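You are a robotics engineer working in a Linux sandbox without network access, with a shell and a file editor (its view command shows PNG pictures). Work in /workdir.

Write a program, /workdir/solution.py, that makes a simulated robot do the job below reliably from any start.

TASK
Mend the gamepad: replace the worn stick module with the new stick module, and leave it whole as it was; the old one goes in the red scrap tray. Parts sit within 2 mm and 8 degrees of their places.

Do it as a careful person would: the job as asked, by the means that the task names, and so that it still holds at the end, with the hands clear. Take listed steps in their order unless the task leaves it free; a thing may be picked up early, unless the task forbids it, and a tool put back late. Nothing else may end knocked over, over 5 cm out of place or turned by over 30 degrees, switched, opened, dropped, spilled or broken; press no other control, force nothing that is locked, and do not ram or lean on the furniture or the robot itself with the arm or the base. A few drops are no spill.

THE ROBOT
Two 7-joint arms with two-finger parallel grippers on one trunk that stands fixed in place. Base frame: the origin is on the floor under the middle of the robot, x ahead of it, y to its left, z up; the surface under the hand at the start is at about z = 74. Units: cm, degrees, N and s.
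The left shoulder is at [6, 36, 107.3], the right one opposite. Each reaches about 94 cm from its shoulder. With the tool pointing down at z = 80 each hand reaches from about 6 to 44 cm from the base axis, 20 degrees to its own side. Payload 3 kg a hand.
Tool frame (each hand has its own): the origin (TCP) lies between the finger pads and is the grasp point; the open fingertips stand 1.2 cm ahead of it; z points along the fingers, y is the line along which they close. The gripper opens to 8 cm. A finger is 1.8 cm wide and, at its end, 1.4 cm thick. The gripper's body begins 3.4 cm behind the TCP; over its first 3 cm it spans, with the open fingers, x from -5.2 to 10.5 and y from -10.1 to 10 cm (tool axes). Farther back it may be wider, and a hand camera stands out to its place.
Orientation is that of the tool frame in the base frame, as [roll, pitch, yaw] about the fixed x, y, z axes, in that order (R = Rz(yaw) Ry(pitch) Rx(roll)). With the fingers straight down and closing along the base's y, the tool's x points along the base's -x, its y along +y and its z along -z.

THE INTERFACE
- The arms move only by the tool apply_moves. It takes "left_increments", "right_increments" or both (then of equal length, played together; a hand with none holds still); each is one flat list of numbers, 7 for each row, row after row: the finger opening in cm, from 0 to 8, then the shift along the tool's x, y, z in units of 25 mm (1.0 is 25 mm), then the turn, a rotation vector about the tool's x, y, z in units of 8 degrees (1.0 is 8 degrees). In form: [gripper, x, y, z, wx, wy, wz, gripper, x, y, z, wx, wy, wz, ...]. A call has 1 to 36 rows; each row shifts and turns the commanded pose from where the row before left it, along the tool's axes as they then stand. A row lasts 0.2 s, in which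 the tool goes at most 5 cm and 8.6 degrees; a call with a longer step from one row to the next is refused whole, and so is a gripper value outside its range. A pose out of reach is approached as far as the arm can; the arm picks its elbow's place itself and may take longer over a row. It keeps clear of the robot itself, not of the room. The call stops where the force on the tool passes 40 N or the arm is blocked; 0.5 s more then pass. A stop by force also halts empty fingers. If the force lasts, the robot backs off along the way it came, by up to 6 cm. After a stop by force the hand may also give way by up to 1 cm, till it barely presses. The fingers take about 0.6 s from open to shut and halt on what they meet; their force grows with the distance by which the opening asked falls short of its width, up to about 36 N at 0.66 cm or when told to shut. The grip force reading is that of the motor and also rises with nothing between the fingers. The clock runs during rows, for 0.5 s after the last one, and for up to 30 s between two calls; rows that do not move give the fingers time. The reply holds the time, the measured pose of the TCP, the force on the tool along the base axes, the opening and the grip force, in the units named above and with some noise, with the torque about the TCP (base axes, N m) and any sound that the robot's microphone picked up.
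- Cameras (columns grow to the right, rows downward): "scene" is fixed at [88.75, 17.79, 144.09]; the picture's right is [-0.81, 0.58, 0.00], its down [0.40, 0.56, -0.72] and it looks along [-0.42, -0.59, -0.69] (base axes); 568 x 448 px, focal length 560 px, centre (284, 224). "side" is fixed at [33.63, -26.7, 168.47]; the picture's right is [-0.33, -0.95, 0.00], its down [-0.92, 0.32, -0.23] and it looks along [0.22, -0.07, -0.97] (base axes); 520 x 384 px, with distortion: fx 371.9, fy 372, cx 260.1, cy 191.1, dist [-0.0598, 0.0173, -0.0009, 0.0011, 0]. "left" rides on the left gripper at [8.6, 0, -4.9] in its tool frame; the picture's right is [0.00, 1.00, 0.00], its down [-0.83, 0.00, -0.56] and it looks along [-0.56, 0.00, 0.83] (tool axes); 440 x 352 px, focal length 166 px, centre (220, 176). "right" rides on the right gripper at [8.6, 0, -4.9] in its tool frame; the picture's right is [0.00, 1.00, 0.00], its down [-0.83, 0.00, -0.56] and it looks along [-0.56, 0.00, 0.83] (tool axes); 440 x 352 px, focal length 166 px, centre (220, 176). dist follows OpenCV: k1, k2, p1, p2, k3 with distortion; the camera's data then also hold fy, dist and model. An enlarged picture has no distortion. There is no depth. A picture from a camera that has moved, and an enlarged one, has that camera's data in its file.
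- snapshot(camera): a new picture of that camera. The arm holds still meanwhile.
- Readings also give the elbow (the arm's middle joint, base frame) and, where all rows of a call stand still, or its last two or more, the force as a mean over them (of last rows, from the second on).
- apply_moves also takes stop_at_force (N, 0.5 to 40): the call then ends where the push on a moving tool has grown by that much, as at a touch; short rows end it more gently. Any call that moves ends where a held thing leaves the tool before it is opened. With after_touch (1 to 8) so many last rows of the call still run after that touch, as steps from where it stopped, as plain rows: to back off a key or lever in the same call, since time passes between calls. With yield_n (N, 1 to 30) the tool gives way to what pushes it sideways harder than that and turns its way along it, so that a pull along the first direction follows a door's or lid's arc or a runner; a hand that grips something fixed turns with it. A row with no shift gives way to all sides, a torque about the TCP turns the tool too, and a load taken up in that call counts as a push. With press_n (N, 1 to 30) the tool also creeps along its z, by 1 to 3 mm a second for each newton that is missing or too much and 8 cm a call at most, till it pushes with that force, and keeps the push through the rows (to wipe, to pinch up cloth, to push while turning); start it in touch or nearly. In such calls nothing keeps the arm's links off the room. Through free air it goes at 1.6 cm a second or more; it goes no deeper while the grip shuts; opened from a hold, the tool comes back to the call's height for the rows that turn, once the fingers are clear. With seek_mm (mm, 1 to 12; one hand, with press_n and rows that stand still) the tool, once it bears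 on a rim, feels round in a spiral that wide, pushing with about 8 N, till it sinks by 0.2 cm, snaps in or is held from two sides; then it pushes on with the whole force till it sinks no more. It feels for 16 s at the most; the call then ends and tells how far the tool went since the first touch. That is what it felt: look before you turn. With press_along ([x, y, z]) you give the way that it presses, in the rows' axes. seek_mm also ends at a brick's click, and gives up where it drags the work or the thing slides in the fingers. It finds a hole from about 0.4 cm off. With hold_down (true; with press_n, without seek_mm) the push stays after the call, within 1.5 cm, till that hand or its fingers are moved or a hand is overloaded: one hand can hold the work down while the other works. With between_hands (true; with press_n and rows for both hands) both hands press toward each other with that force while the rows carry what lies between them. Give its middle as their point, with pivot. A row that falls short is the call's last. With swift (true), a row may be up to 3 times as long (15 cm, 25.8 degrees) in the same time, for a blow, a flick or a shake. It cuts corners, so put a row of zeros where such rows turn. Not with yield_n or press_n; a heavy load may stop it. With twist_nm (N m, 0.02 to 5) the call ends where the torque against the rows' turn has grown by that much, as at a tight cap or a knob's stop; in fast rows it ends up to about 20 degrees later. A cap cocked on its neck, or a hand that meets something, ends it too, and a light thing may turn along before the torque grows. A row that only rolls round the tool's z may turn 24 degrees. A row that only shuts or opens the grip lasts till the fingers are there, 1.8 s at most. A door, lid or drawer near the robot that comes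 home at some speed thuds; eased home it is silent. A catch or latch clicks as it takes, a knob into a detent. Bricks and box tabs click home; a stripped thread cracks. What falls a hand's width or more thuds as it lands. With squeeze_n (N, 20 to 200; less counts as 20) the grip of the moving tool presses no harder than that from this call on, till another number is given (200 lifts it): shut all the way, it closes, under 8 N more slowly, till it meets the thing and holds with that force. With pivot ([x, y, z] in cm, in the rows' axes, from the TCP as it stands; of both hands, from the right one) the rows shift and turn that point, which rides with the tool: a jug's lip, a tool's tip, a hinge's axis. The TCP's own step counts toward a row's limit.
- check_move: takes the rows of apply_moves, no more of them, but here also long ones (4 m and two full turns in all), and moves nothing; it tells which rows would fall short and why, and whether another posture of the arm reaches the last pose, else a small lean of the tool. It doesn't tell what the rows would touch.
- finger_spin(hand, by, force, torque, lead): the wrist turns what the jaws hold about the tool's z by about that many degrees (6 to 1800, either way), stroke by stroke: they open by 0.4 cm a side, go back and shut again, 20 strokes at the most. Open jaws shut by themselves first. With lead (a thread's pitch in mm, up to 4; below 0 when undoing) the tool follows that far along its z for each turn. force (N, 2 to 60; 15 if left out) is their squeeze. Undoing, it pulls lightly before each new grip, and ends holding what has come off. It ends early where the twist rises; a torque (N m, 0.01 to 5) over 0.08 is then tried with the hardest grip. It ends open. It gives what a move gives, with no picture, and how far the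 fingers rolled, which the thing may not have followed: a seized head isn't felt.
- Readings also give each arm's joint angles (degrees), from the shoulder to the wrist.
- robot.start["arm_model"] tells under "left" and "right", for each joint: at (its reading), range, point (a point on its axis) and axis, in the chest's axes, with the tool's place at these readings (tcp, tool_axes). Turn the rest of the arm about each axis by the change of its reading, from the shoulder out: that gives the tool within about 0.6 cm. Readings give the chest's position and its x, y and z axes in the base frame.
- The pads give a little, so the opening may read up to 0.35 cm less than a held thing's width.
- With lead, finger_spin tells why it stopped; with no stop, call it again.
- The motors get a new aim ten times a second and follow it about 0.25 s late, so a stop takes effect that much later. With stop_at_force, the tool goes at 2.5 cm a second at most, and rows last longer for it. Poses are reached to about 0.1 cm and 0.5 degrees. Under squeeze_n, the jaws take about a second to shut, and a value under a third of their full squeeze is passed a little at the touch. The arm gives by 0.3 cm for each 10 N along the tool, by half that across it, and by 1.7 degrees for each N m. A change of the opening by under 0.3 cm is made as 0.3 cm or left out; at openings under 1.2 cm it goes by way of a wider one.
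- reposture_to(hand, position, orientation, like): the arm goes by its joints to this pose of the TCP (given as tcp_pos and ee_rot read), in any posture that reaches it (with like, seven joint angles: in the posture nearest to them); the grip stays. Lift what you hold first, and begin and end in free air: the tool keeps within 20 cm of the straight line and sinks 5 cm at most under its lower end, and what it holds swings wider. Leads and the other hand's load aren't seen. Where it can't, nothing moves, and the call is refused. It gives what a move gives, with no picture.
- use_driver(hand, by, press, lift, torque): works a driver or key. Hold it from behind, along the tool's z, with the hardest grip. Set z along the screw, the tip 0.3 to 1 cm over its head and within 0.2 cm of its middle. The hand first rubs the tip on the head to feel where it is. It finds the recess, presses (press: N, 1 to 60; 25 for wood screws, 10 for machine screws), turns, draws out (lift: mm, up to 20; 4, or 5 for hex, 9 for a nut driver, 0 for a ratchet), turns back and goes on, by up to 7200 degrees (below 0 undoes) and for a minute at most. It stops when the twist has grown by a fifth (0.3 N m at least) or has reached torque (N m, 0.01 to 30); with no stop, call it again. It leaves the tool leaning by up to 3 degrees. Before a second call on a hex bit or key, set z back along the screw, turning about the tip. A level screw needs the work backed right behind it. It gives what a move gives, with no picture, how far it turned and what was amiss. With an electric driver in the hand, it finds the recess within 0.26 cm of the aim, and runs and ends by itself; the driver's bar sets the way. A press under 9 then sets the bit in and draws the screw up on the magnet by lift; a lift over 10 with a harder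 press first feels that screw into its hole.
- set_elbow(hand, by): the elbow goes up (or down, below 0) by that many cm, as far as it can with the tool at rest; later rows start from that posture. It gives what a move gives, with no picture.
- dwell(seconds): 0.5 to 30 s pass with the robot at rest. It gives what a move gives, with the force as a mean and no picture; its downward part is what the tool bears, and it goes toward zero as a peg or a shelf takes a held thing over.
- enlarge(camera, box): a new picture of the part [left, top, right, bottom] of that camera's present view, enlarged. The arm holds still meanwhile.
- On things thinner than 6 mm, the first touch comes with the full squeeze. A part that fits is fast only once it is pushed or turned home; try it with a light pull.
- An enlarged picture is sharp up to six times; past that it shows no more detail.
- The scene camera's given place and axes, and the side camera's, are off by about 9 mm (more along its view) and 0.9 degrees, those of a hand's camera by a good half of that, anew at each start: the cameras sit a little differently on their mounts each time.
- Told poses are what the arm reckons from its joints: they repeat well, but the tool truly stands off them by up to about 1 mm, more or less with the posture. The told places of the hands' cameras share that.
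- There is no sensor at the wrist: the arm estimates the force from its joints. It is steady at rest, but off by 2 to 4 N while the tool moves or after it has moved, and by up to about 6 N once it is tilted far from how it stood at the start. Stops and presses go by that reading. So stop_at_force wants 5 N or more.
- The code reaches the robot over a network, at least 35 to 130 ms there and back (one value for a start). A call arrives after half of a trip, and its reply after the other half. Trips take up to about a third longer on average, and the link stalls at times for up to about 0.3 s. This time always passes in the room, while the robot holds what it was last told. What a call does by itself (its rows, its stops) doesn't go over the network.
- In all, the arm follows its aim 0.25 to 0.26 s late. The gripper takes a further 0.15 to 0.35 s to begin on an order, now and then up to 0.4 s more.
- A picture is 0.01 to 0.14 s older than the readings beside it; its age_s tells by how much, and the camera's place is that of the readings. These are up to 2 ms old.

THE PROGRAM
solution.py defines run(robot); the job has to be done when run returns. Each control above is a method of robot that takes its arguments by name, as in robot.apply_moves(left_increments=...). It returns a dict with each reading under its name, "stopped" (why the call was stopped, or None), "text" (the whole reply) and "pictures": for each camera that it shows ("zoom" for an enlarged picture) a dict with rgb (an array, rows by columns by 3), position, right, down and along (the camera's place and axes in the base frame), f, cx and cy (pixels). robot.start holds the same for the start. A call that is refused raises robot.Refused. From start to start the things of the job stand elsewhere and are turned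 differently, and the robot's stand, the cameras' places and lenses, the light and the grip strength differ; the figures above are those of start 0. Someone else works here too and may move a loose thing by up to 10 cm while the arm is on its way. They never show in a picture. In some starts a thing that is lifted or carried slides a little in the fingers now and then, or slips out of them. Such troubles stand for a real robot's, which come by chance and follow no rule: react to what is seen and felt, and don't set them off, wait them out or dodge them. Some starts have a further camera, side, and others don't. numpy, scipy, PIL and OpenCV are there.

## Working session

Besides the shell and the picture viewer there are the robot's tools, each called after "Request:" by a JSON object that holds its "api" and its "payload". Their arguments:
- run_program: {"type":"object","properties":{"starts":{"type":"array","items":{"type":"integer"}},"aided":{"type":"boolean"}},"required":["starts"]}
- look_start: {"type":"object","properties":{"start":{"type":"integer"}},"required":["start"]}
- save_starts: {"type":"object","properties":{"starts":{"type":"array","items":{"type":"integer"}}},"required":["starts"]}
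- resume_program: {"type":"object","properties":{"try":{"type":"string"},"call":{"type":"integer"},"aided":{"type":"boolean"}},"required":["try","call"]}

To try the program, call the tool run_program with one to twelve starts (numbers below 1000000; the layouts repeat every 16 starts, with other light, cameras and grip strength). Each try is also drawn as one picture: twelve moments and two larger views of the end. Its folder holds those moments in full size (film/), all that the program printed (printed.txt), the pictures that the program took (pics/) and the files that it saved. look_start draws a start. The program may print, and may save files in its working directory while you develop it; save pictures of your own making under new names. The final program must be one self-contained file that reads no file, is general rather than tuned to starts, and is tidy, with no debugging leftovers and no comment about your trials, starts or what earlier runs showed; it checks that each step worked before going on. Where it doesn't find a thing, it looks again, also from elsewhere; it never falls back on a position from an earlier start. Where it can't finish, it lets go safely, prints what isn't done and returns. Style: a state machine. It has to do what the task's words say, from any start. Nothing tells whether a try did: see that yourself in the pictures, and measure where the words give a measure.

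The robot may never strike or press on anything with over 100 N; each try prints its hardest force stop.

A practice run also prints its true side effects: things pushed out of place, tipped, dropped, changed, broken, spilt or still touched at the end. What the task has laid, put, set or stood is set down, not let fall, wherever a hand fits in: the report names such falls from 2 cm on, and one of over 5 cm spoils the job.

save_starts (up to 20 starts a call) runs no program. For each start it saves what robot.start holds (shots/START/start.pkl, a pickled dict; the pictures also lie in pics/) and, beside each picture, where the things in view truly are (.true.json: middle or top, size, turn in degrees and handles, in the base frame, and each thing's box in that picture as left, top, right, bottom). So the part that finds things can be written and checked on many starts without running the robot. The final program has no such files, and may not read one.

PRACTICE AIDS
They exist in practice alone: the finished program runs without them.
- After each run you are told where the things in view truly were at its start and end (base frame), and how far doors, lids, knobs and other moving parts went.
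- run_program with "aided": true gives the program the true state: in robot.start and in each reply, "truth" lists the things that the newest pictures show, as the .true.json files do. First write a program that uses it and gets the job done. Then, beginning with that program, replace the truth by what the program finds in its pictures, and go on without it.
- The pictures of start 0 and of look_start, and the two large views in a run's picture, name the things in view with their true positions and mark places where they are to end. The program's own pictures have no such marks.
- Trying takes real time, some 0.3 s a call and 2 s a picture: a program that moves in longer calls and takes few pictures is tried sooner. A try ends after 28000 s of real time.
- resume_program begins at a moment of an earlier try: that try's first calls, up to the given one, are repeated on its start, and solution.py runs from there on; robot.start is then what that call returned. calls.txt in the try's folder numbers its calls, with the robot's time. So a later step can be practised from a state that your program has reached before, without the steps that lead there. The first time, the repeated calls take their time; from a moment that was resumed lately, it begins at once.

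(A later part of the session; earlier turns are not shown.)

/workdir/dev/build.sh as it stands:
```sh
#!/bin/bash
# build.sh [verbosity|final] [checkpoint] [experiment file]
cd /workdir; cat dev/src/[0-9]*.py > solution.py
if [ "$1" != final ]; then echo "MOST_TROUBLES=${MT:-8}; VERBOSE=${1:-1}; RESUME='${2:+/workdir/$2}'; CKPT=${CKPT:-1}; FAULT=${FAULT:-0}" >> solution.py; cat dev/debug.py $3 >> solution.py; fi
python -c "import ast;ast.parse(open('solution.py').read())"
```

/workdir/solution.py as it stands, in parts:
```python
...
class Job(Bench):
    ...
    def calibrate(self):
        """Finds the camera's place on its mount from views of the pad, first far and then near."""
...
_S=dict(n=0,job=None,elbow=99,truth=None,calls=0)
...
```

```bash
cd /workdir; cat dev/src/6_job.py
```

```text
# -------------------------------------------------------------------------------------------- job

# Places of the camera for a first look, with the hand's yaw and lean.
SURVEY = ((34, -34, 116, 0, -15), (60, -36, 114, 0, -25), (52, -10, 114, -20, -25))
# Height and yaw of the hand, and how far it stands ahead and aside of the pad.
CALIBRATION = ((27.0, 0, 4.0, 10.0), (27.0, 70, 4.0, -10.0), (22.0, 140, 8.0, 6.0),
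               (15.0, 110, 0.0, -4.0), (12.0, 70, 4.0, 0.0), (15.0, 10, 0.0, 4.0))
LEFT_REST = pose(30.0, 30.0, 108.0, -60.0)
READY, READY_JOINTS = pose(38.0, -33.0, 107.0), [-1.0, -42.0, 6.0, 157.0, 4.0, 66.0, 1.0]
HOLD_FORCE = 26.0
MOST_STEPS, MOST_TROUBLES = 300, 25

# What a parking spot should have, best first: bare wood around it, a gap to the other things, a
# limit to its distance, reach to spare, and whether it stays out of the way of the work on the pad.
PARKING = ((3.5, 3.5, 21.0, 3.0, True), (1.5, 2.6, 27.0, 3.0, True), (1.0, 2.2, 40.0, 3.0, True),
           (1.0, 2.2, 40.0, 0.0, True), (1.0, 1.5, 40.0, 0.0, False))


def way_to_hold(handle):
    """The poses by which the open left hand comes to rest one finger at this place on the pad."""
    finger = twist([0.0, 0.0, 0.0, -6.0, 0.0, 0.0]) @ pose(0.2, -4.7, lean=27.0)
    return [handle @ pose(-back, 0.0, up) @ finger
            for back, up in ((8.0, 14.0), (2.0, 3.5), (0.0, 1.0), (0.0, 0.0))]


class Job(Bench):
    """The state machine. Each state returns the next one; a Trouble leads to recover."""

    def __init__(self, robot):
        super().__init__(robot)
        self.pad = make_pad()
        self.holder, self.tray = Thing("holder", HOLDER, 90), Thing("scrap tray", TRAY, 180)
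        self.plate = make_plate()
        self.covers = [make_cap("right cap", STICKS[0]), make_cap("left cap", STICKS[1]),
                       make_disc(), self.plate]
        self.modules = [make_module("old module", stick) for stick in STICKS]
        self.new, self.worn = make_module("new module", STICKS[0]), None
        for part in self.covers + self.modules:
            part.snap_onto(self.pad)
        self.new.put(pose(z=0.6), self.holder, 0.4)
        self.things = [self.pad, self.holder, self.tray, self.new, *self.covers, *self.modules]
        self.survey_views = []
        self.pad_origin, self.pad_seen, self.part = None, None, None
        self.way_back, self.moved_away = [], []

    def run(self):
        state, troubles = self.clear_hands, 0
        for step in itertools.count():
            if step > MOST_STEPS or troubles > MOST_TROUBLES:
                state = self.withdraw
            try:
                state = state()
            except (Trouble, ValueError, IndexError, cv2.error) as trouble:
                print(f"{state.__name__}: {trouble}")
                troubles += 1
                state = None if state == self.withdraw else self.recover
            if state is None:
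                break
        for item in self.undone():
            print("not done:", item)

    def undone(self):
        if not self.scrapped():
            yield "the worn module is not in the tray"
        for part in (self.new, *self.covers):
            if not part.fast:
                yield f"the {part.name} is not on the pad"
        if self.pad_origin is not None and self.pad_displaced():
            yield "the gamepad is not back in its place"

    def scrapped(self):
        return self.worn is not None and self.worn.host is self.tray

    def pad_displaced(self):
        here, origin = self.pad.pose, self.pad_origin
        return apart(here, origin) > 2.0 or askew(here, origin) > 10.0

    # Getting to know the place

    def clear_hands(self):
        x, y, _ = self.left.pose[:3, 3]
        self.left.move(pose(min(x, 45.0), y + 3.0, 110.0))
        self.left.move(LEFT_REST)
        self.left.set_opening(8.0)
        if not self.survey_views:
            # From a folded posture, a straight move would swing the forearm into the wall.
            with contextlib.suppress(Trouble):
                self.right.reposture(READY, READY_JOINTS)
        self.right.swing(READY)
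        self.right.set_opening(8.0)
        return self.survey

    def survey(self):
        self.survey_views = []
        for vantage in SURVEY:
            self.right.swing(camera_at(*vantage))
            self.survey_views.append(self.wide_view())
        self.map_table()
        return self.feel_table

    def map_table(self):
        self.eye.learn_wood(self.survey_views, self.table)
        xs, ys = np.arange(20.0, 95.0, 1 / 3), np.arange(-70.0, 15.0, 1 / 3)
        for thing in (self.pad, self.holder, self.tray):
            scores, yaws = self.eye.search(thing, self.survey_views, xs, ys, self.table)
            if scores.max() < 0.15:
                raise Trouble(f"the {thing.name} does not show")
            self.propose(thing, scores, yaws, xs, ys)
        self.room = Room(self.survey_views, self.lying(), self.table)

    def feel_table(self):
        hand, probe, tip = self.right, Thing("probe", DISC, 0), Grasp(pose(z=FINGERTIP), 0.0)
        middle = self.room.corner @ pose(18.0, 26.0)
        spot = next((spot for spot in self.spots(probe, middle, (0,), 4.0, 4.0)
                     if self.spare_room(probe, tip, spot) > 0.5), None)
        if spot is None:
            raise Trouble("there is no bare spot on the table")
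        hand.set_opening(2.0)
        self.travel(hand, raised(spot, FINGERTIP + 5.0))
        felt = hand.slide(raised(spot, FINGERTIP + 0.6), 0.3, stop_at_force=GUARD)
        if not felt and not hand.touch(raised(spot, FINGERTIP - 4.0), 0.07):
            raise Trouble("the table was not felt")
        self.table = hand.pose[2, 3] - FINGERTIP
        hand.move(raised(hand.pose, 4.0))
        self.map_table()
        return self.calibrate

    def calibrate(self):
        """Finds the camera's place on its mount from views of the pad, first far and then near."""
        pad, views = self.pad, []
        self.right.set_opening(8.0)
        for vantage in CALIBRATION:
            if self.look_from(pad.pose[:3, 3], *vantage):
                views.append(self.close_view(pad.solids(), 2.5 if len(views) < 2 else 1.2))
                pad.put(self.eye.fit(pad, views, reach=1.2, calibrate=True)[0])
        checks = [self.eye.fit(pad, [view], reach=0.2) for view in views]
        if len(views) < 4 or any(apart(found, pad.pose) > 0.25 or support.get(self.plate, 0) < 0.8
                                 for found, support in checks):
            self.eye.mount = np.zeros(6)
            raise Trouble("the views of the pad do not agree")
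        self.pad_origin = self.pad.pose
        self.map_table()
        self.pad.put(self.pad_origin)
        return self.take_stock

    # Deciding

    def take_stock(self):
        if self.lost:
            return self.seek
        self.look_over()
        return self.choose

    def choose(self):
        self.follow_pad()
        pad, due = self.pad, self.due()
        if self.worn is None or self.worn.fast:
            self.part = next((part for part in self.covers if part.fast), self.worn)
            if self.part is None:
                return self.tell_worn
            return self.take_off if self.workable(pad.pose, 0.0) else self.move_pad
        if not self.scrapped():
            self.part = self.worn
            return self.take_up
        if due is not None:
            self.part = due
            return self.take_up if self.workable(pad.pose, 0.0) else self.move_pad
        return self.return_pad if self.pad_displaced() else self.inspect

    def due(self):
        """The part that is to be fitted next, once the worn module is in the tray."""
        if not self.scrapped():
            return None
        return next((part for part in (self.new, *self.covers[::-1]) if not part.fast), None)

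    def workable(self, place, spare):
        """Whether the hands have room for all that is still to be done, with the pad here."""
        pad, old = self.pad, [self.worn] if self.worn else self.modules
        for part in [part for part in self.covers + old if part.fast and old[0].fast]:
            if self.spare_room(pad, part.off_grasp, place @ part.home) < spare / 2:
                return False
            if part.tight:
                way = way_to_hold(place @ part.hold)
                way = self.left.path(LEFT_REST, way[0], 12.0, 90.0)[2:-1] + way
                gaps = self.clearance(underside(hand_solids(8.0)), way, [pad]) - [1.0, 0.4]
                if not (-128.0 < yaw_of(place) < -82.0 and place[0, 3] > 42.0 + spare
                        and self.left.reaches(way[-1], 2.0 + spare) and gaps.min() > spare / 2):
                    return False
        return all(self.spare_room(pad, part.grasps[0], place @ part.home) > spare / 2
                   for part in self.covers)

    # Moving the pad

    def follow_pad(self):
        """If someone else has moved the pad, the place that it goes back to moves along."""
        if self.pad_seen is not None:
            self.pad_origin = self.pad.pose @ inverse(self.pad_seen) @ self.pad_origin
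        self.pad_seen = self.pad.pose

    def move_pad(self):
        yaws = {np.clip(yaw_of(self.pad.pose), -120.0, -92.0), -92.0, -106.0, -120.0}
        for spare, gap in ((2.0, 3.5), (1.0, 1.5), (0.4, 0.8)):
            for place in self.spots(self.pad, self.pad.pose, yaws, 1.5, gap):
                if self.workable(place, spare):
                    self.carry_pad(place)
                    return self.take_stock
        raise Trouble("there is no place where both hands get at the pad")

    def return_pad(self):
        places = self.spots(self.pad, self.pad_origin, [yaw_of(self.pad_origin)], 0.3, 0.7)
        if not places:
            raise Trouble("there is no place to put the pad back")
        self.pad_origin = places[0]
        self.carry_pad(places[0])
        return self.take_stock

    def carry_pad(self, place):
        grasp = self.best_grasp(self.pad, [self.pad.pose, place], self.pad.grasps)
        if grasp is None:
            raise Trouble("the hand has no room at the pad")
        self.approach(self.pad, grasp)
        self.follow_pad()
        self.grip(self.pad, grasp)
        self.take(self.pad)
        self.pad_seen = None
        self.right.move(raised(self.right.pose, 0.8), 0.3)
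        self.set_down(place)
        self.look(self.pad)

    # Taking apart

    def tell_worn(self):
        """The worn module is the one that is not green like the new one."""
        view, _ = self.approach(self.pad, self.pad.grasps[0])
        green, rim = view.votes()["green"], cylinder("green", 0.9, 1.4, 1.4).points[:32]
        rim[:, :2] *= 0.88 / np.abs(rim[:, :2]).max(1, keepdims=True)
        shares = [view.sample(green, apply(part.pose, rim)).mean() for part in self.modules]
        if np.ptp(shares) < 0.5:
            raise Trouble("the two modules look alike")
        self.worn = self.modules[int(np.argmin(shares))]
        self.worn.name, self.worn.shape = "worn module", module("brown")
        self.new.home = self.worn.home
        return self.take_stock

    def hold_pad(self, handle):
        hand = self.left
        far, near, over, hold = way_to_hold(handle)
        guarded = {"stop_at_force": GUARD}
        for goal, step, options in ((far, 3.5, {}), (near, 2.0, {}), (over, 0.4, guarded)):
            self.way_back.append(hand.pose)
            hand.move(goal, step, **options)
        self.way_back.append(over)
        if not hand.touch(raised(hold, -0.9), 0.1):
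            raise Trouble("the left hand found no handle")
        hand.press(HOLD_FORCE, 7, hold_down=True)

    def release_pad(self):
        while self.way_back:
            self.left.move(self.way_back[-1], 0.5 if len(self.way_back) > 3 else 3.5)
            self.way_back.pop()
        self.left.straighten()

    def take_off(self):
        hand, part = self.right, self.part
        self.approach(part, part.off_grasp)
        self.grip(part, part.off_grasp)
        if part.tight:
            self.hold_pad(self.pad.pose @ part.hold)
        gripped = hand.pose
        hand.slide(raised(gripped, 0.9 if part.tight else 0.4), 0.1)
        if self.link.sound == "pop":
            hand.move(raised(gripped, 1.0), 0.2)
        was_loose = part.tight and self.link.sound is None and hand.reading("force")[2] > -5.0
        if not (self.link.sound == "pop" or was_loose and hand.holds()):
            hand.touch(gripped)
            part.tight = True
            raise Trouble(f"the {part.name} did not come off")
        part.fast = False
        part.put(inverse(gripped) @ part.pose, hand)
        self.release_pad()
        hand.move(raised(gripped, part.entry + 0.8), 0.25)
        return self.scrap if part is self.worn else self.park

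    def park(self):
        """Sets the load down on a free spot, keeping one for the faceplate if that is to come."""
        load, plate = self.right.load, self.plate
        self.check_load()
        kept = self.free_spot(plate, plate.pull) if plate.fast and not self.new.fast else None
        with plate.supposed(kept):
            spot = self.free_spot(load, self.right.grasp)
        self.set_down(spot)
        self.look(load)
        return self.take_stock

    def free_spot(self, part, *grasps, yaws=None):
        """A spot with room for these grasps on the part, and for the one that it is fitted with."""
        yaws = yaws or [wrapped(yaw_of(self.pad.pose) + turn) for turn in (0, -45, -90, 45, 90)]
        for margin, gap, limit, reach, keep_workable in PARKING:
            for spot in self.spots(part, part.pose, yaws, margin, gap, limit):
                if all(self.right.reaches(spot @ way.at, reach)
                       and self.spare_room(part, way, spot) > 0.3
                       for way in (*grasps, part.grasps[0])):
                    with part.supposed(spot):
                        if not keep_workable or self.workable(self.pad.pose, 0.0):
                            return spot
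        raise Trouble(f"there is no free spot for the {part.name}")

    def scrap(self):
        hand, worn = self.right, self.worn

        def inside(turn):
            return pose(*self.tray.pose[:2, 3], self.table + 0.4, yaw_of(worn.pose) + turn)

        turn = max(ANY_TURN, key=lambda turn: min(
            self.clearance(hand.cloud(), [raised(inside(turn) @ inverse(worn.seat), 2.0)])[0], 2.5)
            - abs(turn) / 360 + 9 * hand.reaches(inside(turn) @ inverse(worn.seat)))
        self.travel(hand, raised(inside(turn) @ inverse(worn.seat), 3.0))
        self.look(self.tray)
        self.set_down(inside(0))
        self.check_tray()
        return self.take_stock

    def tray_is_filled(self):
        """Looks into the tray, and takes the worn module to be there if its brown shows."""
        self.right.set_opening(8.0)
        any(self.look_from(self.tray.pose[:3, 3], 11.0, yaw, -2.0) for yaw in (20.0, 70.0, -30.0))
        view, _ = self.look(self.tray)
        inside = view.silhouette([TRAY_MOUTH.placed(self.tray.pose)], 0) > 0
        filled = np.count_nonzero(view.votes()["brown"][inside] > 0.0) > 0.015 * inside.sum()
        if filled:
            self.worn.put(pose(z=0.4), self.tray)
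        return filled

    def check_tray(self):
        if not self.tray_is_filled():
            self.miss(self.worn, "does not show in the tray")

    # Putting together

    def take_up(self):
        hand, part = self.right, self.part
        grasp = self.best_grasp(part, [part.pose], part.grasps)
        if grasp is None:
            return self.make_room
        _, support = self.approach(part, grasp)
        if support.get(part, 1.0) < 0.35:
            self.miss(part, "is not where it was")
        self.grip(part, grasp)
        self.take(part)
        hand.move(raised(hand.pose, 1.2), 0.3)
        if part is self.worn:
            return self.scrap
        return self.fit if part is self.due() and grasp is part.grasps[0] else self.park

    def fit(self):
        hand, pad, part = self.right, self.pad, self.part

        def seated(rise):
            return raised(pad.pose @ part.home @ inverse(part.seat), rise)

        def stands_proud():
            return hand.pose[2, 3] > seated(0.35)[2, 3]

        above = part.entry + 0.8
        # The faceplate would hide the pad from right above it.
        offsets = ((8.0, 0.0), (0.0, 7.0), (0.0, -7.0)) if part is self.plate else ((0.0, 0.0),)
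        self.travel(hand, max((seated(above) @ pose(*offset) for offset in offsets),
                              key=lambda at: min(self.clearance(hand.cloud(), [at])[0], 1.5)))
        self.look(pad)
        self.travel(hand, seated(above))
        if not self.check_load():
            raise Trouble(f"the {part.name} has shifted in the fingers")
        hand.move(seated(part.entry + 0.4), 0.5)
        hand.settle(seated(part.entry + 0.4))
        self.link.sound = None
        hand.touch(seated(-0.05))
        if stands_proud():
            self.check_load()
        if stands_proud():
            hand.press(8.0, 3, seek_mm=3.0)
        if stands_proud():
            raise Trouble(f"the {part.name} did not find its seat")
        hand.press(30.0 if part is self.plate else 20.0, 10)
        if self.link.sound != "snap":
            hand.press(30.0, 12)
        if self.link.sound != "snap":
            raise Trouble(f"the {part.name} did not snap in")
        part.snap_onto(pad)
        self.moved_away = []
        self.let_go()
        self.look(pad)
        return self.take_stock

    # Putting things right

    def recover(self):
        hand, load = self.right, self.right.load
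        self.release_pad()
        if self.pad_origin is None:
            hand.move(raised(hand.pose, max(0.0, self.table + 25.0 - hand.pose[2, 3])))
            return self.clear_hands
        self.link.call("dwell", seconds=1.5)
        if load and load is self.due() and self.link.sound == "snap":
            load.snap_onto(self.pad)
        elif load and hand.width > 0.25:
            if not hand.holds():
                load.put(raised(load.seat, -1.2), hand)
                hand.grasp = Grasp(inverse(load.seat), hand.width)
            hand.move(raised(hand.pose, max(0.0, self.table + 9.0 - hand.pose[2, 3])), 0.5)
            return self.park
        elif load is self.pad:
            load.put(pose(*load.pose[:2, 3], self.table, yaw_of(load.pose)))
        elif load or self.part and self.part.fast and self.link.sound == "pop":
            self.lose(load or self.part)
        self.link.sound = None
        if hand.opening == 0.0:
            hand.set_opening(hand.grasp.opening)
        if hand.pose[2, 3] < self.table + 8.0:
            hand.move(raised(hand.pose, HOVER), 1.0)
        hand.straighten()
        return self.take_stock

    def seek(self):
        """Finds a part that has fallen, wherever and however it lies."""
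        part, self.pad_seen = self.lost, None
        if part is self.worn and self.tray_is_filled():
            self.lost = None
            return self.take_stock
        found = self.hunt(part)
        if found is None:
            return self.uncover
        if tilt_of(found) > 7.0 or found[2, 3] > self.table + 0.25:
            part.put(found)
            return self.rescue
        self.lost = None
        part.put(pose(*found[:2, 3], self.table, yaw_of(found)))
        return self.choose

    def rescue(self):
        """Takes a part that lies awry and stands it on the table, by changing the hand's lean.

        Where the lean falls short of that, the part is laid so that the next attempt can do it.
        """
        hand, part = self.right, self.lost
        options = self.ways_to_right(part)
        taken = self.best_grasp(part, [part.pose], list(options))
        if taken is None:
            return self.drag if part is self.plate else self.make_room
        hand.set_opening(taken.opening)
        above = backed(part.pose @ taken.at, HOVER)
        upright = pose(*above[:3, 3], yaw_of(above))
        self.travel(hand, upright)
        self.travel(hand, above)
        self.grip(part, taken)
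        hand.grasp = options[taken]
        if part.symmetry < 360:
            hand.grasp.at = pose(yaw=180.0 - yaw_of(hand.grasp.at)) @ hand.grasp.at
        part.put(inverse(hand.grasp.at), hand)
        hand.move(above, 0.3)
        if part.symmetry < 360:
            self.travel(hand, upright)
        if part is self.worn:
            self.lost = None
            return self.scrap
        again = part.grasps[0].tipped(-38.0)
        self.set_down(self.free_spot(part, hand.grasp, again, yaws=[-60.0, -48.0]), 0.6)
        return self.seek

    def ways_to_right(self, part):
        """Grasps on a fallen part, the best first, each with the grasp that it counts as after."""
        top, options = max(solid.points[:, 2].max() for solid in part.solids()), []
        for grasp, lean in itertools.product(part.grasps, range(-180, 180, 5)):
            taken = grasp.tipped(lean)
            at = part.pose @ taken.at
            if tilt_of(grasp.at) > 1.0 or tilt_of(at) > 48.0 or not self.right.reaches(at):
                continue
            lowest = apply(at, underside(hand_solids(taken.opening)))[:, 2].min()
            rise, roll = max(0.0, self.table + 0.15 - lowest), abs(at[2, 1])
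            if rise > (0.4 if roll > 0.15 else top + FINGERTIP - 0.35 - at[2, 3]):
                continue
            taken.at = inverse(part.pose) @ raised(at, rise)
            strain = (0.3 * tilt_of(at) + 60.0 * roll + 20.0 * (rise + grasp.at[2, 3])
                      + 2.0 * abs(grasp.at[0, 3]))
            for attitude in (0, 90, -90, 180, -180):
                kept = np.clip(lean - attitude, -52, 25)
                rest = abs(lean - attitude - kept)
                cost = strain + rest + 0.3 * abs(kept) + abs(attitude) * (part is not self.worn)
                if rest < 30.0:
                    options.append((cost, taken, grasp.tipped(kept)))
        ways = {}
        for _, taken, after in sorted(options, key=lambda option: option[0]):
            ways.setdefault(taken, after)
        return ways

    def clear_away(self, part):
        """The state that moves away a close neighbour of the part, if it has one."""
        cloud = underside(part.solids())
        gaps = {thing: min(solid.distance(cloud).min() for solid in thing.solids())
                for thing in self.lying([part, *self.moved_away]) if thing.grasps}
        for thing in sorted(gaps, key=gaps.get):
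            if gaps[thing] < 2.5 and self.best_grasp(thing, [thing.pose], thing.grasps):
                self.moved_away.append(thing)
                if thing is self.pad:
                    return self.move_pad
                self.part = thing
                return self.take_up
        return None

    def uncover(self):
        """A part that does not show anywhere may be hidden by what lies at its last place."""
        state = self.clear_away(self.lost)
        if state is None:
            raise Trouble(f"the {self.lost.name} has not turned up")
        return state

    def make_room(self):
        """Frees a part that lies so near to others that the fingers cannot get around it."""
        return self.clear_away(self.lost or self.part) or self.drag

    def drag(self):
        """Draws a part into the open by pressing on its top."""
        hand, part = self.right, self.lost or self.part
        thing = part.carrier
        at, shift = self.way_out(part)
        hand.set_opening(0.4)
        self.travel(hand, raised(at, HOVER + 1.0))
        if not hand.touch(at, 0.2):
            raise Trouble(f"the {part.name} was not felt")
        hand.slide(shift @ hand.pose, 0.4, press_n=8.0, press_along=hand.down())
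        thing.put(shift @ thing.pose)
        hand.move(raised(hand.pose, HOVER), 1.0)
        self.moved_away = []
        return self.take_stock

    def way_out(self, part):
        """The pose in which the fingertips rest on the part, and the shift that frees the part."""
        thing, (x, y, z) = part.carrier, (part.pose @ part.middle)[:3, 3]
        flat, cloud = pose(x, y, self.table, yaw_of(part.pose)), underside(thing.solids())
        on_top = inverse(thing.pose) @ pose(x, y, z + 0.15)
        tips = [Grasp(on_top @ pose(yaw=turn, lean=lean) @ pose(z=FINGERTIP), 0.0, 0.4)
                for lean in (0, 20) for turn in ANY_TURN]
        cramped, ways = min(self.clearance(cloud, [pose()], [thing])[1], 0.3), part.grasps[:4]
        for gap, spare in ((3.5, 1.0), (2.0, 0.1), (0.5, 0.0)):
            for spot in self.spots(thing, flat, [yaw_of(flat)], 0.5, gap, 15.0):
                shifts = [pose(*shift) for shift in np.linspace(0.0, (spot - flat)[:3, 3], 12)]
                if (apart(spot, flat) < 1.0
                        or self.clearance(cloud, shifts, [thing])[1] < cramped - 0.2
                        or all(self.spare_room(part, way, spot) < spare for way in ways)):
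                    continue
                tip = self.best_grasp(thing, [shift @ thing.pose for shift in shifts[::3]], tips)
                if tip:
                    return thing.pose @ tip.at, shifts[-1]
        raise Trouble(f"the hand has no room at the {part.name}")

    # Ending

    def inspect(self):
        """Has a last look into the tray and at the pad."""
        self.check_tray()
        any(self.look_from(self.pad.pose[:3, 3], 13.0, yaw, -2.0) for yaw in (70.0, 20.0, 120.0))
        _, support = self.look(self.pad)
        for part in self.covers:
            part.fast = support.get(part, 0.0) > 0.4
        return self.withdraw

    def withdraw(self):
        """Puts down what may still be held, and takes both hands away."""
        hand = self.right
        with contextlib.suppress(Trouble):
            self.release_pad()
            if hand.load and hand.holds():
                self.set_down(self.free_spot(hand.load, hand.grasp))
        if hand.load:
            hand.touch(raised(hand.pose, self.table + FINGERTIP - hand.pose[2, 3]), 0.3)
        if hand.opening == 0.0:
            hand.set_opening(hand.grasp.opening)
        hand.move(raised(hand.pose, max(0.0, self.table + 25.0 - hand.pose[2, 3])), 2.0)
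        return None


def run(robot):
    Job(robot).run()
```

```bash
cd /workdir; grep -n -i -B3 -A8 "elbow" dev/debug.py | head -80; sed -n 1,70p runs/124_start5007/calls.txt | cut -c1-220
```

```text
3-# ---- debug tail
4-import time as _t
5-np.set_printoptions(precision=2,suppress=True,linewidth=220)
6:_S=dict(n=0,job=None,elbow=99,truth=None,calls=0)
7-def _p(T): return '(%.2f %.2f %.2f y%.1f t%.1f)'%(*T[:3,3],yaw_of(T),np.degrees(np.arccos(np.clip(T[2,2],-1,1))))
8-_F=open('log.txt','w',buffering=1); _print=print
9-def _log(*a): _print('  ',*a,file=_F)
10-def print(*a):
11-    _print(*a,file=_F)
12-    if not str(a[0]).startswith('>'): _print('#%d'%_S['calls'],' '.join(map(str,a))[:160])
13-_TN={'gamepad':('gamepad shell',(0,-2.0)),'faceplate':('faceplate',(0,0)),'holder':('pink parts',(0,0)),'scrap tray':('red scrap',(0,0)),'right cap':('thumb cap',(0,0)),'left cap':('thumb cap',(0,0)),'direction disc':('direction',(0,0)),'new module':('stick module',(0,0)),'worn module':('worn stick',(0,0))}
14-def _true(thing,T):
--
31-            k['right_increments']=[0.0]*7*6
32-    r=_call(self,control,**k); _S['calls']+=1
33-    if r.get('truth'): _S['truth']=r['truth']
34:    if j and j.room is not None: _S['elbow']=min(_S['elbow'],self.readings['right_elbow'][1]-j.room.wall)
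35-    for l in r['text'].split('\n'):
36:        if 'leant' in l or 'blocked' in l: print('LEAN',control,l[:90],np.round(r['right_elbow']),np.round(r['left_elbow']))
37:    if control=="reposture_to" and VERBOSE>1: _log("REPOST",np.round(r["right_elbow"]).astype(int),np.round(r["right_joint angles"]).astype(int))
38-    if control=='apply_moves':
39-        side='left' if 'left_increments' in k else 'right'
40-        h=[l for l in r['text'].split('\n') if not l.startswith(('left_','right_','chest','clock','left j','right j','stops so'))]
41-        hard=[l for l in h if l.startswith('hardest')]; h=[l for l in h if not l.startswith('hardest')]
42-        if hard and hard!=_S.get('hard'): _S['hard']=hard; print('HARD',hard[0])
43-        if VERBOSE>1 or ((h or 'press_n' in k) and VERBOSE):
44:            _log('#%d'%_S['calls'],side[0],r[side+'_tcp_pos'],r[side+'_ee_rot'],'F',r[side+'_force'],'w',r[side+'_width'],'E',np.round(r[side+'_elbow']).astype(int),np.round(r[side+'_joint angles']).astype(int) if VERBOSE>1 else '',{a:b for a,b in k.items() if a in('press_n','seek_mm')},' | '.join(h).replace('the force on the tool changed by as much as was asked','TOUCH').split('; the commanded')[0][:230])
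45-    return r
46-Link.call=_call2
47-_fit=Eye.fit
48-def _fit2(self,thing,views,*a,**k):
49-    T0=thing.pose; T,sup=_fit(self,thing,views,*a,**k)
50-    if k.get('reach')==0.2 or (a and (a[0] is ANYHOW or a[0] is ON_TABLE)): return T,sup
51-    _S['n']+=1; v=views[-1]; im=cv2.resize(np.clip(v.rgb*1.25,0,255).astype('u1'),None,fx=2,fy=2,interpolation=cv2.INTER_CUBIC)
52-    try:
--
85-        _S['job']=self
86-        if name not in('survey','feel_table','choose'): _save(self,name)
87-        if name=='recover' and self.right.load and not self.right.holds() and _S['truth']: print('LOST',self.right.load.name,_p(self.right.load.pose),'pad',_p(self.pad.pose))
88:        if name!='choose' and (name!='take_stock' or VERBOSE): print('>',name,self.part.name if self.part else '','#%d'%_S['calls'],'t%.0f'%self.link.readings['clock'],'elb %.0f'%_S['elbow'])
89-        return f(self)
90-    g.__name__=name; setattr(Job,name,g)
91-for _n in 'survey feel_table calibrate take_stock choose move_pad return_pad tell_worn take_off park scrap take_up fit inspect recover seek rescue uncover make_room drag withdraw'.split(): _wrap(_n)
92-
93-import pickle as _pk, sys as _sys, types as _ty, os as _os
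94-_CONST=dict(SHELL=SHELL,PLATE=PLATE,DISC=DISC,CAP=CAP,HOLDER=HOLDER,TRAY=TRAY)
95-_G=globals()
96-def _reg():
--
126-        if 'experiment' in _G: return experiment(job)
127-        job.clear_hands=getattr(job,name); job.run()
128-    else: Job(robot).run()
129:    _print('end; elbow gap %.0f; cpu %.0f'%(_S['elbow'],_t.process_time()))
1 2.2 s apply_moves
2 4.8 s apply_moves
3 6.3 s reposture_to
4 7.0 s apply_moves
5 8.0 s reposture_to
6 9.2 s apply_moves
7 10.2 s dwell
8 10.5 s snapshot
9 12.6 s apply_moves
10 14.1 s reposture_to
11 15.2 s dwell
12 15.2 s snapshot
13 17.5 s apply_moves
14 18.5 s dwell
15 18.6 s snapshot
16 22.9 s apply_moves
17 24.1 s apply_moves
18 25.2 s apply_moves
19 26.4 s apply_moves
20 27.6 s reposture_to
21 28.8 s apply_moves
22 29.9 s reposture_to
23 33.5 s apply_moves
24 36.6 s apply_moves
25 37.6 s apply_moves
26 42.0 s apply_moves
27 43.1 s apply_moves
28 44.2 s reposture_to
29 46.0 s apply_moves
30 47.1 s reposture_to
31 48.1 s dwell
32 48.2 s enlarge
33 49.9 s apply_moves
34 51.2 s reposture_to
35 52.8 s apply_moves
36 53.8 s dwell
37 53.9 s enlarge
38 55.8 s apply_moves
39 57.0 s reposture_to
40 58.7 s apply_moves
41 60.1 s reposture_to
42 61.0 s apply_moves
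43 62.1 s dwell
44 62.1 s enlarge
45 64.1 s apply_moves
46 65.6 s reposture_to
47 66.5 s apply_moves
48 67.6 s reposture_to
49 68.7 s dwell
50 68.7 s enlarge
51 71.3 s apply_moves
52 72.1 s apply_moves
53 73.1 s dwell
54 73.2 s enlarge
55 74.8 s apply_moves
56 76.3 s apply_moves
57 77.8 s apply_moves
58 79.0 s reposture_to
59 80.0 s dwell
60 80.1 s enlarge
61 84.7 s apply_moves
62 85.7 s reposture_to
63 87.1 s apply_moves
64 88.4 s apply_moves
65 89.8 s apply_moves
66 91.0 s reposture_to
67 92.4 s apply_moves
68 93.7 s reposture_to
69 94.7 s dwell
70 94.8 s snapshot
```

```bash
cd /workdir; cat dev/src/3_room.py; sed -n 1,140p dev/src/5_bench.py
```

```text
# ------------------------------------------------------------------------------------------- room

CELL = 0.5
GRID_X = np.arange(15.0, 105.0, CELL)
GRID_Y = np.arange(-80.0, 30.0, CELL)
LEVELS = np.arange(0.0, 28.0, CELL)
LEAFLET_LEAN = np.tan(np.radians(26.0))


class Room:
    """The fixed surroundings. A ray that reaches the table's wood runs through free space."""

    def __init__(self, views, things, table):
        self.table = table
        solids = [solid for thing in things for solid in thing.solids()]
        masks = [self.open_pixels(view, solids) for view in views]

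        def seen(z):
            return np.array([view.from_above(mask, GRID_X, GRID_Y, table + z)
                             for view, mask in zip(views, masks)])

        self.edge = self.near_edge(views[0], min(thing.pose[0, 3] for thing in things) - 8.0)
        near = (GRID_X > self.edge + 3.0) & (GRID_X < self.edge + 35.0)
        profile = seen(0.0)[:, near].mean((0, 1))
        rise = ndimage.gaussian_filter1d(profile, 2.0, order=1)
        self.wall = GRID_Y[np.argmax(rise * (GRID_Y < -40.0))]

        free = np.logical_or.accumulate([seen(z).max(0) > 0.5 for z in LEVELS])
        height = ndimage.grey_closing(CELL * (~free).sum(0), size=3)
        height[GRID_X < self.edge + 1.0] = 0.0
        height = np.minimum(height, self.leaflet(height))
        height[:, GRID_Y <= self.wall] = np.inf
        self.height = height
        self.space = ndimage.distance_transform_edt(LEVELS >= height[..., None], CELL) - CELL / 2
        leads = ndimage.binary_closing((seen(0.3) < 0.75).sum(0) > 1, iterations=2)
        bare = (height == 0.0) & ~leads & (GRID_X > self.edge + 2.0)[:, None]
        self.bare = ndimage.distance_transform_edt(bare, CELL)

    @property
    def corner(self):
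        """The place where the table's near edge meets the wall at its right."""
        return pose(self.edge, self.wall, self.table)

    @staticmethod
    def open_pixels(view, solids):
        """The broad patches of a picture that show wood or one of the loose things on it."""
        mask = (view.votes()["wood"] > 0.2) | (view.silhouette(solids, 3) > 0)
        patches, _ = ndimage.label(ndimage.binary_opening(mask, iterations=1))
        broad = np.bincount(patches.ravel())[patches] > 300
        return (patches > 0) & broad & (view.silhouette(view.blockers, 4) == 0)

    def near_edge(self, view, limit):
        """The table's edge toward the robot: the farthest step in colour that runs right across.

        Unlike a seam in the wood, it has the wall's colour before it at its right end.
        """
        xs = np.arange(GRID_X[0], max(limit, GRID_X[0] + 5.0), 0.25)
        plan = view.from_above(view.rgb, xs, np.arange(-52.0, -5.0, 0.5), self.table)
        steps = np.abs(np.log(plan[3:] + 6.0) - np.log(plan[:-3] + 6.0)).sum(2)
        across = np.percentile(ndimage.maximum_filter1d(steps, 3, axis=0), 35, axis=1)
        end = log_colours(plan[:, 2:12]).mean(1)
        change = [np.abs(end[k + 3:k + 11].mean(0) - end[max(k - 8, 0):k + 1].mean(0)).sum()
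                  for k in range(len(across))]
        scores = np.minimum(across, 0.55) * np.minimum(change, 0.45)
        return xs[np.flatnonzero(scores >= min(0.13, scores.max()))[-1]]

    def leaflet(self, height):
        """A bound on the height beyond the foot of the leaflet, which leans back from it."""
        span = (GRID_Y > self.wall + 8.0) & (GRID_Y < self.wall + 42.0)
        tall = (height > 3.0) & (GRID_X > self.edge + 30.0)[:, None]
        slope, foot = theilslopes(GRID_X[np.argmax(tall[:, span], 0)], GRID_Y[span])[:2]
        beyond = GRID_X[:, None] - (foot - CELL + slope * GRID_Y)
        return np.where((beyond > 0.0) & (GRID_Y < self.wall + 49.0), beyond / LEAFLET_LEAN, np.inf)

    def clearance(self, points):
        index = (points - [GRID_X[0], GRID_Y[0], self.table]) / CELL
        found = ndimage.map_coordinates(self.space, index.T, order=1, mode="nearest")
        above_all = points[:, 2] > self.table + LEVELS[-1] + 2.0
        return np.where(above_all, points[:, 1] - self.wall, found)

    def bare_around(self, points):
        """How far the bare table top reaches around each point."""
        index = (points[:, :2] - [GRID_X[0], GRID_Y[0]]) / CELL
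        return ndimage.map_coordinates(self.bare, index.T, order=1)


# ------------------------------------------------------------------------------------------ bench

HOVER = 3.5
HIGH = 34.0
PICTURE = np.array([440.0, 352.0])
# Places of the camera, from the table's corner, with the hand's yaw and lean.
OVERLOOK = ((26.0, 35.0, 42.0, 90, -25), (32.0, 30.0, 42.0, 0, -25), (22.0, 42.0, 42.0, 30, -20))
# Prior spreads of a fit to a load that is held as it was taken, and to one that has slid.
IN_HAND = (0.1, 0.05, 0.005, 0.5, 1.5, 1.0)
SLID = (0.5, 0.05, 0.5, 1.0, 8.0, 1.0)


def camera_at(x, y, z, yaw, lean):
    """The pose of the hand that puts its camera at this point."""
    return pose(x, y, z, yaw, lean) @ pose(*-CAMERA[:3, 3])


def backed(grasped, by):
    """The pose above a grasp from which the open fingers come down along the thing's sides."""
    way = np.array([0.0, 0.0, 1.0]) - grasped[2, 1] * grasped[:3, 1]
    return pose(*by * way / way[2]) @ grasped


class Bench:
    """What is known of the table and the things on it, and the skills that work on them."""

    def __init__(self, robot):
        self.link = Link(robot)
        self.left, self.right = Hand(self.link, "left", -20.0), Hand(self.link, "right", 45.0)
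        self.eye, self.room, self.table = Eye(), None, 74.0
        self.things, self.felt, self.lost = [], [], None
        self.lens = robot.start["pictures"]["right"]

    def lying(self, besides=()):
        """The things that lie on the table by themselves, and what has only been felt there."""
        return [thing for thing in self.things + self.felt
                if thing.host is None and thing.seat is not None and thing not in besides]

    def lose(self, part):
        """Notes that a part is not where it should be."""
        self.lost, part.fast = part, False
        part.put(part.pose)

    def miss(self, thing, complaint):
        if isinstance(thing, Part):
            self.lose(thing)
        raise Trouble(f"the {thing.name} {complaint}")

    # Looking

    def view(self, picture):
        solids = self.right.solids()
        return View(self.eye, picture, self.right.pose, solids[:1] + solids[-4:])

    def wide_view(self):
        return self.view(self.link.picture("snapshot"))

    def close_view(self, solids, margin):
        """An enlarged picture of the solids and a margin around them."""
        points = np.vstack([solid.points for solid in solids])
        whole = self.view(self.lens)
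        pixels = whole.project(points)
        border = margin * whole.focal / whole.in_camera(points.mean(0))[2]
        low, high = np.clip([pixels.min(0) - border, pixels.max(0) + border], 0.0, PICTURE)
        size = PICTURE * np.clip(((high - low) / PICTURE).max(), 1 / 6, 0.99)
        corner = np.clip((low + high - size) / 2, 0.0, PICTURE - size)
        box = [*corner.tolist(), *(corner + size).tolist()]
        return self.view(self.link.picture("enlarge", box=box))

    def in_the_way(self, thing):
        others = self.lying([thing]) + [load for load in self.right.riders if load is not thing]
        return [solid for other in others for solid in other.solids()]

    def measure(self, thing, view, reach=0.7):
        """Fits the thing to the view and, if it shows there, keeps its pose."""
        found, support = self.eye.fit(thing, [view], reach=reach, others=self.in_the_way(thing))
        if support["all"] > 0.55:
            thing.put(found)
            return support
        return {}

    def search_near(self, thing, view, radius):
        """Matches the thing's colours around its last place, then fits it."""
        before = thing.pose
        reach = radius + thing.extent + 2.0
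        span = np.arange(-reach, reach, 0.2 if thing.extent > 3.0 else 0.1)
        xs, ys = before[0, 3] + span, before[1, 3] + span
        scores, yaws = self.eye.search(thing, [view], xs, ys, self.table)
        scores[np.hypot(span[:, None], span) > radius] = -1.0
        self.propose(thing, scores, yaws, xs, ys)
        support = self.measure(thing, view)
        if not support:
            thing.put(before)
        return support

    def propose(self, thing, scores, yaws, xs, ys):
        """Puts the thing at the best score, turned as little as its symmetry allows."""
        row, column = np.unravel_index(np.argmax(scores), scores.shape)
        yaw = -90.0 if thing.seat is None else yaw_of(thing.pose)
        if thing.symmetry:
            half = thing.symmetry / 2
            yaw += (yaws[row, column] - yaw + half) % thing.symmetry - half
        thing.put(pose(xs[row], ys[column], self.table, yaw))

    def look(self, thing):
        """Measures a thing that lies near the hand; gives the view and the support of its parts."""
        view = self.close_view(thing.solids(), 1.2)
        support = self.measure(thing, view) or self.search_near(thing, view, 2.5)
        for rise in (0.0, 8.0):
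            if not support:
                self.right.move(raised(self.right.pose, rise), 2.0)
                if self.find(thing, self.wide_view(), trusting=False):
                    raise Trouble(f"the {thing.name} has been moved")
        if not support:
            self.miss(thing, "is not where it was")
        return view, support

    def find(self, thing, view, trusting=True):
        """Looks for the thing all over a wide view, and checks what it finds by enlarging it."""
        xs = np.arange(self.room.edge - 3.0, 96.0, 1 / 3)
        ys = np.arange(self.room.wall, 15.0, 1 / 3)
        scores, yaws = self.eye.search(thing, [view], xs, ys, self.table)
        before = thing.pose
        distance = np.hypot(xs[:, None] - before[0, 3], ys - before[1, 3])
        in_place, nearby = (scores[distance < limit].max(initial=0.0) for limit in (0.7, 3.0))
        if trusting and (in_place > max(0.3, nearby - 0.03)
                         or self.measure(thing, self.close_view(thing.solids(), 2.0))):
            return True
        grid = np.stack(np.meshgrid(xs, ys, [self.table + 0.5], indexing="ij"), -1).reshape(-1, 3)
        gaps = [self.room.clearance(grid + [0.0, 0.0, 1.5]),
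                *(solid.distance(grid) for solid in self.in_the_way(thing))]
        scores -= 0.005 * distance + (np.min(gaps, 0) < 0.5).reshape(scores.shape)
        for _ in range(3):
            self.propose(thing, scores, yaws, xs, ys)
            x, y = thing.pose[:2, 3]
            if self.search_near(thing, self.close_view(thing.solids(), 2.0), 2.0):
                return True
            thing.put(before)
```

```bash
cd /workdir; for d in runs/1[0-2]*_start*; do g=$(grep -h "elbow gap" $d/printed.txt 2>/dev/null | sed 's/.*gap \([0-9-]*\);.*/\1/'); [ -n "$g" ] && echo "$g $d"; done | sort -n | head -30; sed -n 140,335p dev/src/5_bench.py
```

```text
end; elbow gap 21 runs/104_start1001
13 runs/124_start5007
14 runs/108_start116
14 runs/111_start132
14 runs/116_start139
15 runs/111_start127
16 runs/105_start107
16 runs/105_start109
16 runs/105_start111
16 runs/108_start118
16 runs/108_start123
16 runs/111_start124
16 runs/111_start125
16 runs/111_start129
16 runs/111_start134
16 runs/113_start132
16 runs/116_start143
16 runs/124_start25028
16 runs/124_start5005
17 runs/105_start104
17 runs/105_start108
17 runs/108_start120
17 runs/109_start108
17 runs/111_start130
17 runs/124_start25026
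17 runs/124_start5003
18 runs/105_start113
18 runs/105_start114
18 runs/108_start108
18 runs/124_start5009
            thing.put(before)
            scores[np.hypot(xs[:, None] - x, ys - y) < 3.0] = -1.0
        return False

    def look_over(self):
        """Looks from above, and from other sides if need be, until every thing is accounted for."""
        self.felt = []
        missing = self.lying()
        for vantage in OVERLOOK:
            self.right.set_opening(8.0)
            self.travel(self.right, self.room.corner @ camera_at(*vantage))
            view = self.wide_view()
            missing = [thing for thing in missing if not self.find(thing, view)]
            if not missing:
                return
        self.miss(missing[-1], "is nowhere to be seen")

    def look_from(self, point, height, yaw, ahead, aside=0.0):
        """Takes the hand to about this offset from a point; tells whether there was room for it."""
        hand, cloud = self.right, self.right.cloud()
        above = pose(*point[:2], self.table + height, yaw)
        for lift, share, shift in itertools.product((0, 5, 10), (1, 0), (0, -4, 4, 8)):
            at = above @ pose(ahead + shift, aside * share, lift)
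            if hand.reaches(at, 1.0) and self.clearance(cloud, [at])[0] > 3.0:
                self.travel(hand, at)
                return True
        return False

    def sight(self, part, around, height, radius):
        """Views of the table around a point, and the places in them that show the part's colour."""
        region, views = cylinder("wood", radius, 0.0, 4.0).placed(pose(*around[:2], self.table)), []
        for yaw in (-15.0, 70.0, 150.0, 25.0, 110.0, -60.0):
            if len(views) < 3 and self.look_from(around, height, yaw, -0.2 * height):
                views.append(self.close_view([region], 0.0))
        if len(views) < 2:
            return views, []
        for thing in self.lying([part]):
            self.measure(thing, views[-1])
        points = self.eye.blobs(part, views, [*around[:2], self.table], radius + 1.0,
                                self.in_the_way(part))
        points = [point for point in points if self.room.clearance(point[None])[0] > 0.0]
        return views, sorted(points, key=lambda point: np.hypot(*(point - around)[:2])
                             + 20.0 * (self.room.bare_around(point[None])[0] == 0.0))

    def hunt(self, part):
        """The pose of a fallen part, or None: its colour is looked for, then its shape fitted."""
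        self.right.set_opening(8.0)
        last, best = part.pose[:3, 3], (None, 0.55)
        middle = apply(self.room.corner, [24.0, 30.0, 0.0])
        for region in ((last, 24.0, 22.0), (middle, 32.0, 36.0)):
            for point in [*self.sight(part, *region)[1][:3], last]:
                views, near = self.sight(part, point, 9.0 + part.extent, part.extent + 2.0)
                if near:
                    found = self.eye.locate(part, views, near[:2], self.table)
                    best = max(best, found, key=lambda tried: tried[1])
                if best[1] > 0.7:
                    break
            if best[0] is not None:
                break
        return best[0]

    def check_load(self):
        """Measures how the load sits in the fingers; tells whether that is how it was taken."""
        hand, load = self.right, self.right.load
        view, others, taken = self.close_view(load.solids(), 0.9), self.in_the_way(load), load.seat
        best, support = self.eye.fit(load, [view], IN_HAND, hand.pose, 0.25, others)
        share = support["all"]
        if share < 0.85:
            for ahead, down in ((0.0, 0.0), (0.0, 0.5), (-0.5, 0.2), (0.5, 0.2)):
                load.put(pose(ahead, 0.0, -down) @ taken, hand)
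                found, support = self.eye.fit(load, [view], SLID, hand.pose, 0.4, others)
                # Glare can pass for an edge, so a fit that turns the load needs more support.
                score = support["all"] - 0.015 * askew(load.pose, found)
                if score > max(share + 0.08, 0.6):
                    best, share = found, score
        load.put(inverse(hand.pose) @ best if share > 0.5 else taken, hand)
        return share > 0.5 and apart(taken, load.seat) < 0.25 and askew(taken, load.seat) < 3.0

    # Moving

    def clearance(self, cloud, poses, besides=()):
        """How near the cloud comes, at these poses, to the room and to the loose things."""
        points = np.vstack([apply(matrix, cloud) for matrix in poses])
        low = points[points[:, 2] < self.table + 8.0]
        gaps = [solid.distance(low).min(initial=9.0)
                for thing in self.lying(besides) for solid in thing.solids()]
        return np.array([self.room.clearance(points).min(), min(gaps, default=9.0)])

    def travel(self, hand, goal):
        """Goes up as far as the way demands, across, and down to the goal."""
        start, cloud = hand.pose, hand.cloud()
        wanted = np.array([1.5, 0.6 if hand.load else 1.0])
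        lower, upper = sorted([start[2, 3], goal[2, 3]])
        routes = []
        for lift in (0.0, 0.5, 1.0, 2.0, 3.0, 4.5, 7.0, 12.0, 20.0, 30.0):
            top = min(min(upper, lower + 9.0) + lift, self.table + HIGH)
            first, last = (raised(end, max(0.0, top - end[2, 3])) for end in (start, goal))
            wanted[0] = min(1.5, self.clearance(cloud, [first, last])[0] - 0.2)
            middle = apply(self.room.corner, [22.0, 27.0, top - self.table])
            for stops in ((), (last[:3, 3],), (first[:3, 3],), (middle,)):
                turns = [np.c_[end[:, :3], [*stop, 1.0]] for stop in stops for end in (first, last)]
                corners = [first, *turns, last]
                legs = zip(corners, corners[1:])
                poses = [at for leg in legs for at in hand.path(*leg, 1.0, 5.0)]
                spare = (self.clearance(cloud, poses) - wanted).min()
                routes.append((spare, corners))
                if spare >= 0.0:
                    break
            if spare >= 0.0:
                break
        spare, corners = max(routes, key=lambda route: route[0])
        options = {} if spare >= 0.0 else {"stop_at_force": GUARD}
        for corner in [*corners, goal]:
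            if apart(hand.pose, corner) > 0.25 or askew(hand.pose, corner) > 1.0:
                hand.swing(corner, 2.0 if hand.load else 3.5, **options)

    def spare_room(self, thing, grasp, place):
        """The clearance that is left over when the right hand has the thing, at that place."""
        at = place @ grasp.at
        if not self.right.reaches(at):
            return -9.0
        cloud = underside(hand_solids(grasp.opening))
        room, things = self.clearance(cloud, [at, backed(at, HOVER)], [thing.carrier])
        return min(room - 1.0, things - 0.4, 2.7 * (things - 0.4))

    def best_grasp(self, thing, places, grasps):
        """The first grasp with room to spare at all the places, or else the least cramped one."""
        spares = []
        for grasp in grasps:
            spares.append(min(self.spare_room(thing, grasp, place) for place in places))
            if spares[-1] > 0.0:
                break
        return grasps[int(np.argmax(spares))] if max(spares, default=-9.0) > -0.95 else None

    def spots(self, thing, near, yaws, margin, gap, limit=40.0):
        """Places on bare wood for the thing, a gap away from the others; the nearest come first."""
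        rims = [solid.points[:32:2] for solid in thing.shape if solid.low < 1.0]
        outline = np.vstack([*rims, *(rims[0][::4] * share for share in (0.2, 0.55)),
                             (rims[0] + np.roll(rims[0], 1, 0))[::4] / 2])
        span = np.arange(-42.0, 42.1, 1.5)
        grid = np.array([(near[0, 3] + x, near[1, 3] + y, self.table + 0.5)
                         for x in span for y in span if np.hypot(x, y) < limit])
        grid = grid[self.room.bare_around(grid) > margin]
        others = [solid.placed(other.pose) for other in self.lying([thing])
                  for solid in other.shape if solid.low < 1.0]
        found = []
        for yaw in yaws:
            points = (grid[:, None] + apply(pose(yaw=yaw), outline) * [1, 1, 0]).reshape(-1, 3)
            spare = self.room.bare_around(points) - margin
            for solid in others:
                spare = np.minimum(spare, solid.distance(points) - gap)
            found += [pose(x, y, self.table, yaw)
                      for x, y, _ in grid[spare.reshape(-1, len(outline)).min(1) > 0.0]]
        found.sort(key=lambda spot: apart(spot, near) + 0.08 * abs(turn_between(near, spot)[2]))
        return found

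    # Handling

    def approach(self, thing, grasp):
        """Brings the open hand over the thing and measures it from there."""
        self.right.set_opening(grasp.opening)
        self.travel(self.right, raised(thing.pose @ grasp.at, HOVER))
        return self.look(thing.carrier)

    def grip(self, thing, grasp):
        hand, at = self.right, thing.pose @ grasp.at
        hand.move(backed(at, HOVER - 0.7), 1.0)
        hand.settle(backed(at, HOVER - 0.7))
        hand.move(at, 0.4, stop_at_force=GUARD)
        hand.grasp, self.link.sound = grasp, None
        hand.set_opening(0.0)
        if not hand.holds():
            raise Trouble(f"the fingers did not close on the {thing.name}")

    def take(self, thing):
        thing.put(inverse(self.right.pose) @ thing.pose, self.right)

    def let_go(self):
        hand = self.right
        hand.set_opening(hand.grasp.opening - 0.3)
        hand.move(raised(hand.pose, HOVER), 1.0)

    def set_down(self, place, depth=0.1):
        """Carries the load to the place, lowers it until it stands and lets go."""
        hand, load = self.right, self.right.load
        at = place @ inverse(load.seat)
        self.travel(hand, raised(at, max(1.5, hand.pose[2, 3] - at[2, 3])))
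        if not hand.touch(raised(at, 1.5), 0.4):
            hand.touch(raised(at, -depth), 0.15)
        rest = load.pose
        if rest[2, 3] > place[2, 3] + 0.4 + depth * 2 + 0.5 * len(self.felt):
            self.felt.append(Thing("obstacle", load.shape, 0))
            self.felt[-1].put(place)
            raise Trouble(f"something lies under the {load.name}")
        load.put(pose(*rest[:2, 3], place[2, 3], yaw_of(rest)))
        self.let_go()
```

```bash
cd /workdir; ls dev/exp | tail -5; cat > dev/exp/e90.py <<'EOF'


def experiment(job):
    job.calibrate()
    _print('wall', job.room.wall, 'elbow', _S['elbow'])
EOF
dev/build.sh 2 runs/124_start5007/ck_025.pkl dev/exp/e90.py; tail -20 solution.py
```

```text
e47.py
loc1.py
loc2.py
posture.py
trust.py
        def persistent_load(s,k): return robot if k=='robot' else [] if k=='empty' else dict(robot.start) if k=='readings' else _CONST[k]
    _reg(); import gzip
    job,name,_S['n']=U(gzip.open(path,'rb')).load(); _old(job); name={'choose':'take_stock'}.get(name,name); _S['calls']=int(path[-7:-4]); _S['job']=job
    return job,name
def truth(job,*names):
    r=job.link.call('snapshot',camera='scene')
    for t in r.get('truth',[]):
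        if any(n in t['name'] for n in names): print('     T',t['name'],t.get('centre'),t.get('yaw'),t.get('tilt'),t.get('foot_top_z'))
def run(robot):
    if RESUME:
        job,name=_load(robot,RESUME)
        if 'experiment' in _G: return experiment(job)
        job.clear_hands=getattr(job,name); job.run()
    else: Job(robot).run()
    _print('end; elbow gap %.0f; cpu %.0f'%(_S['elbow'],_t.process_time()))


def experiment(job):
    job.calibrate()
    _print('wall', job.room.wall, 'elbow', _S['elbow'])
```

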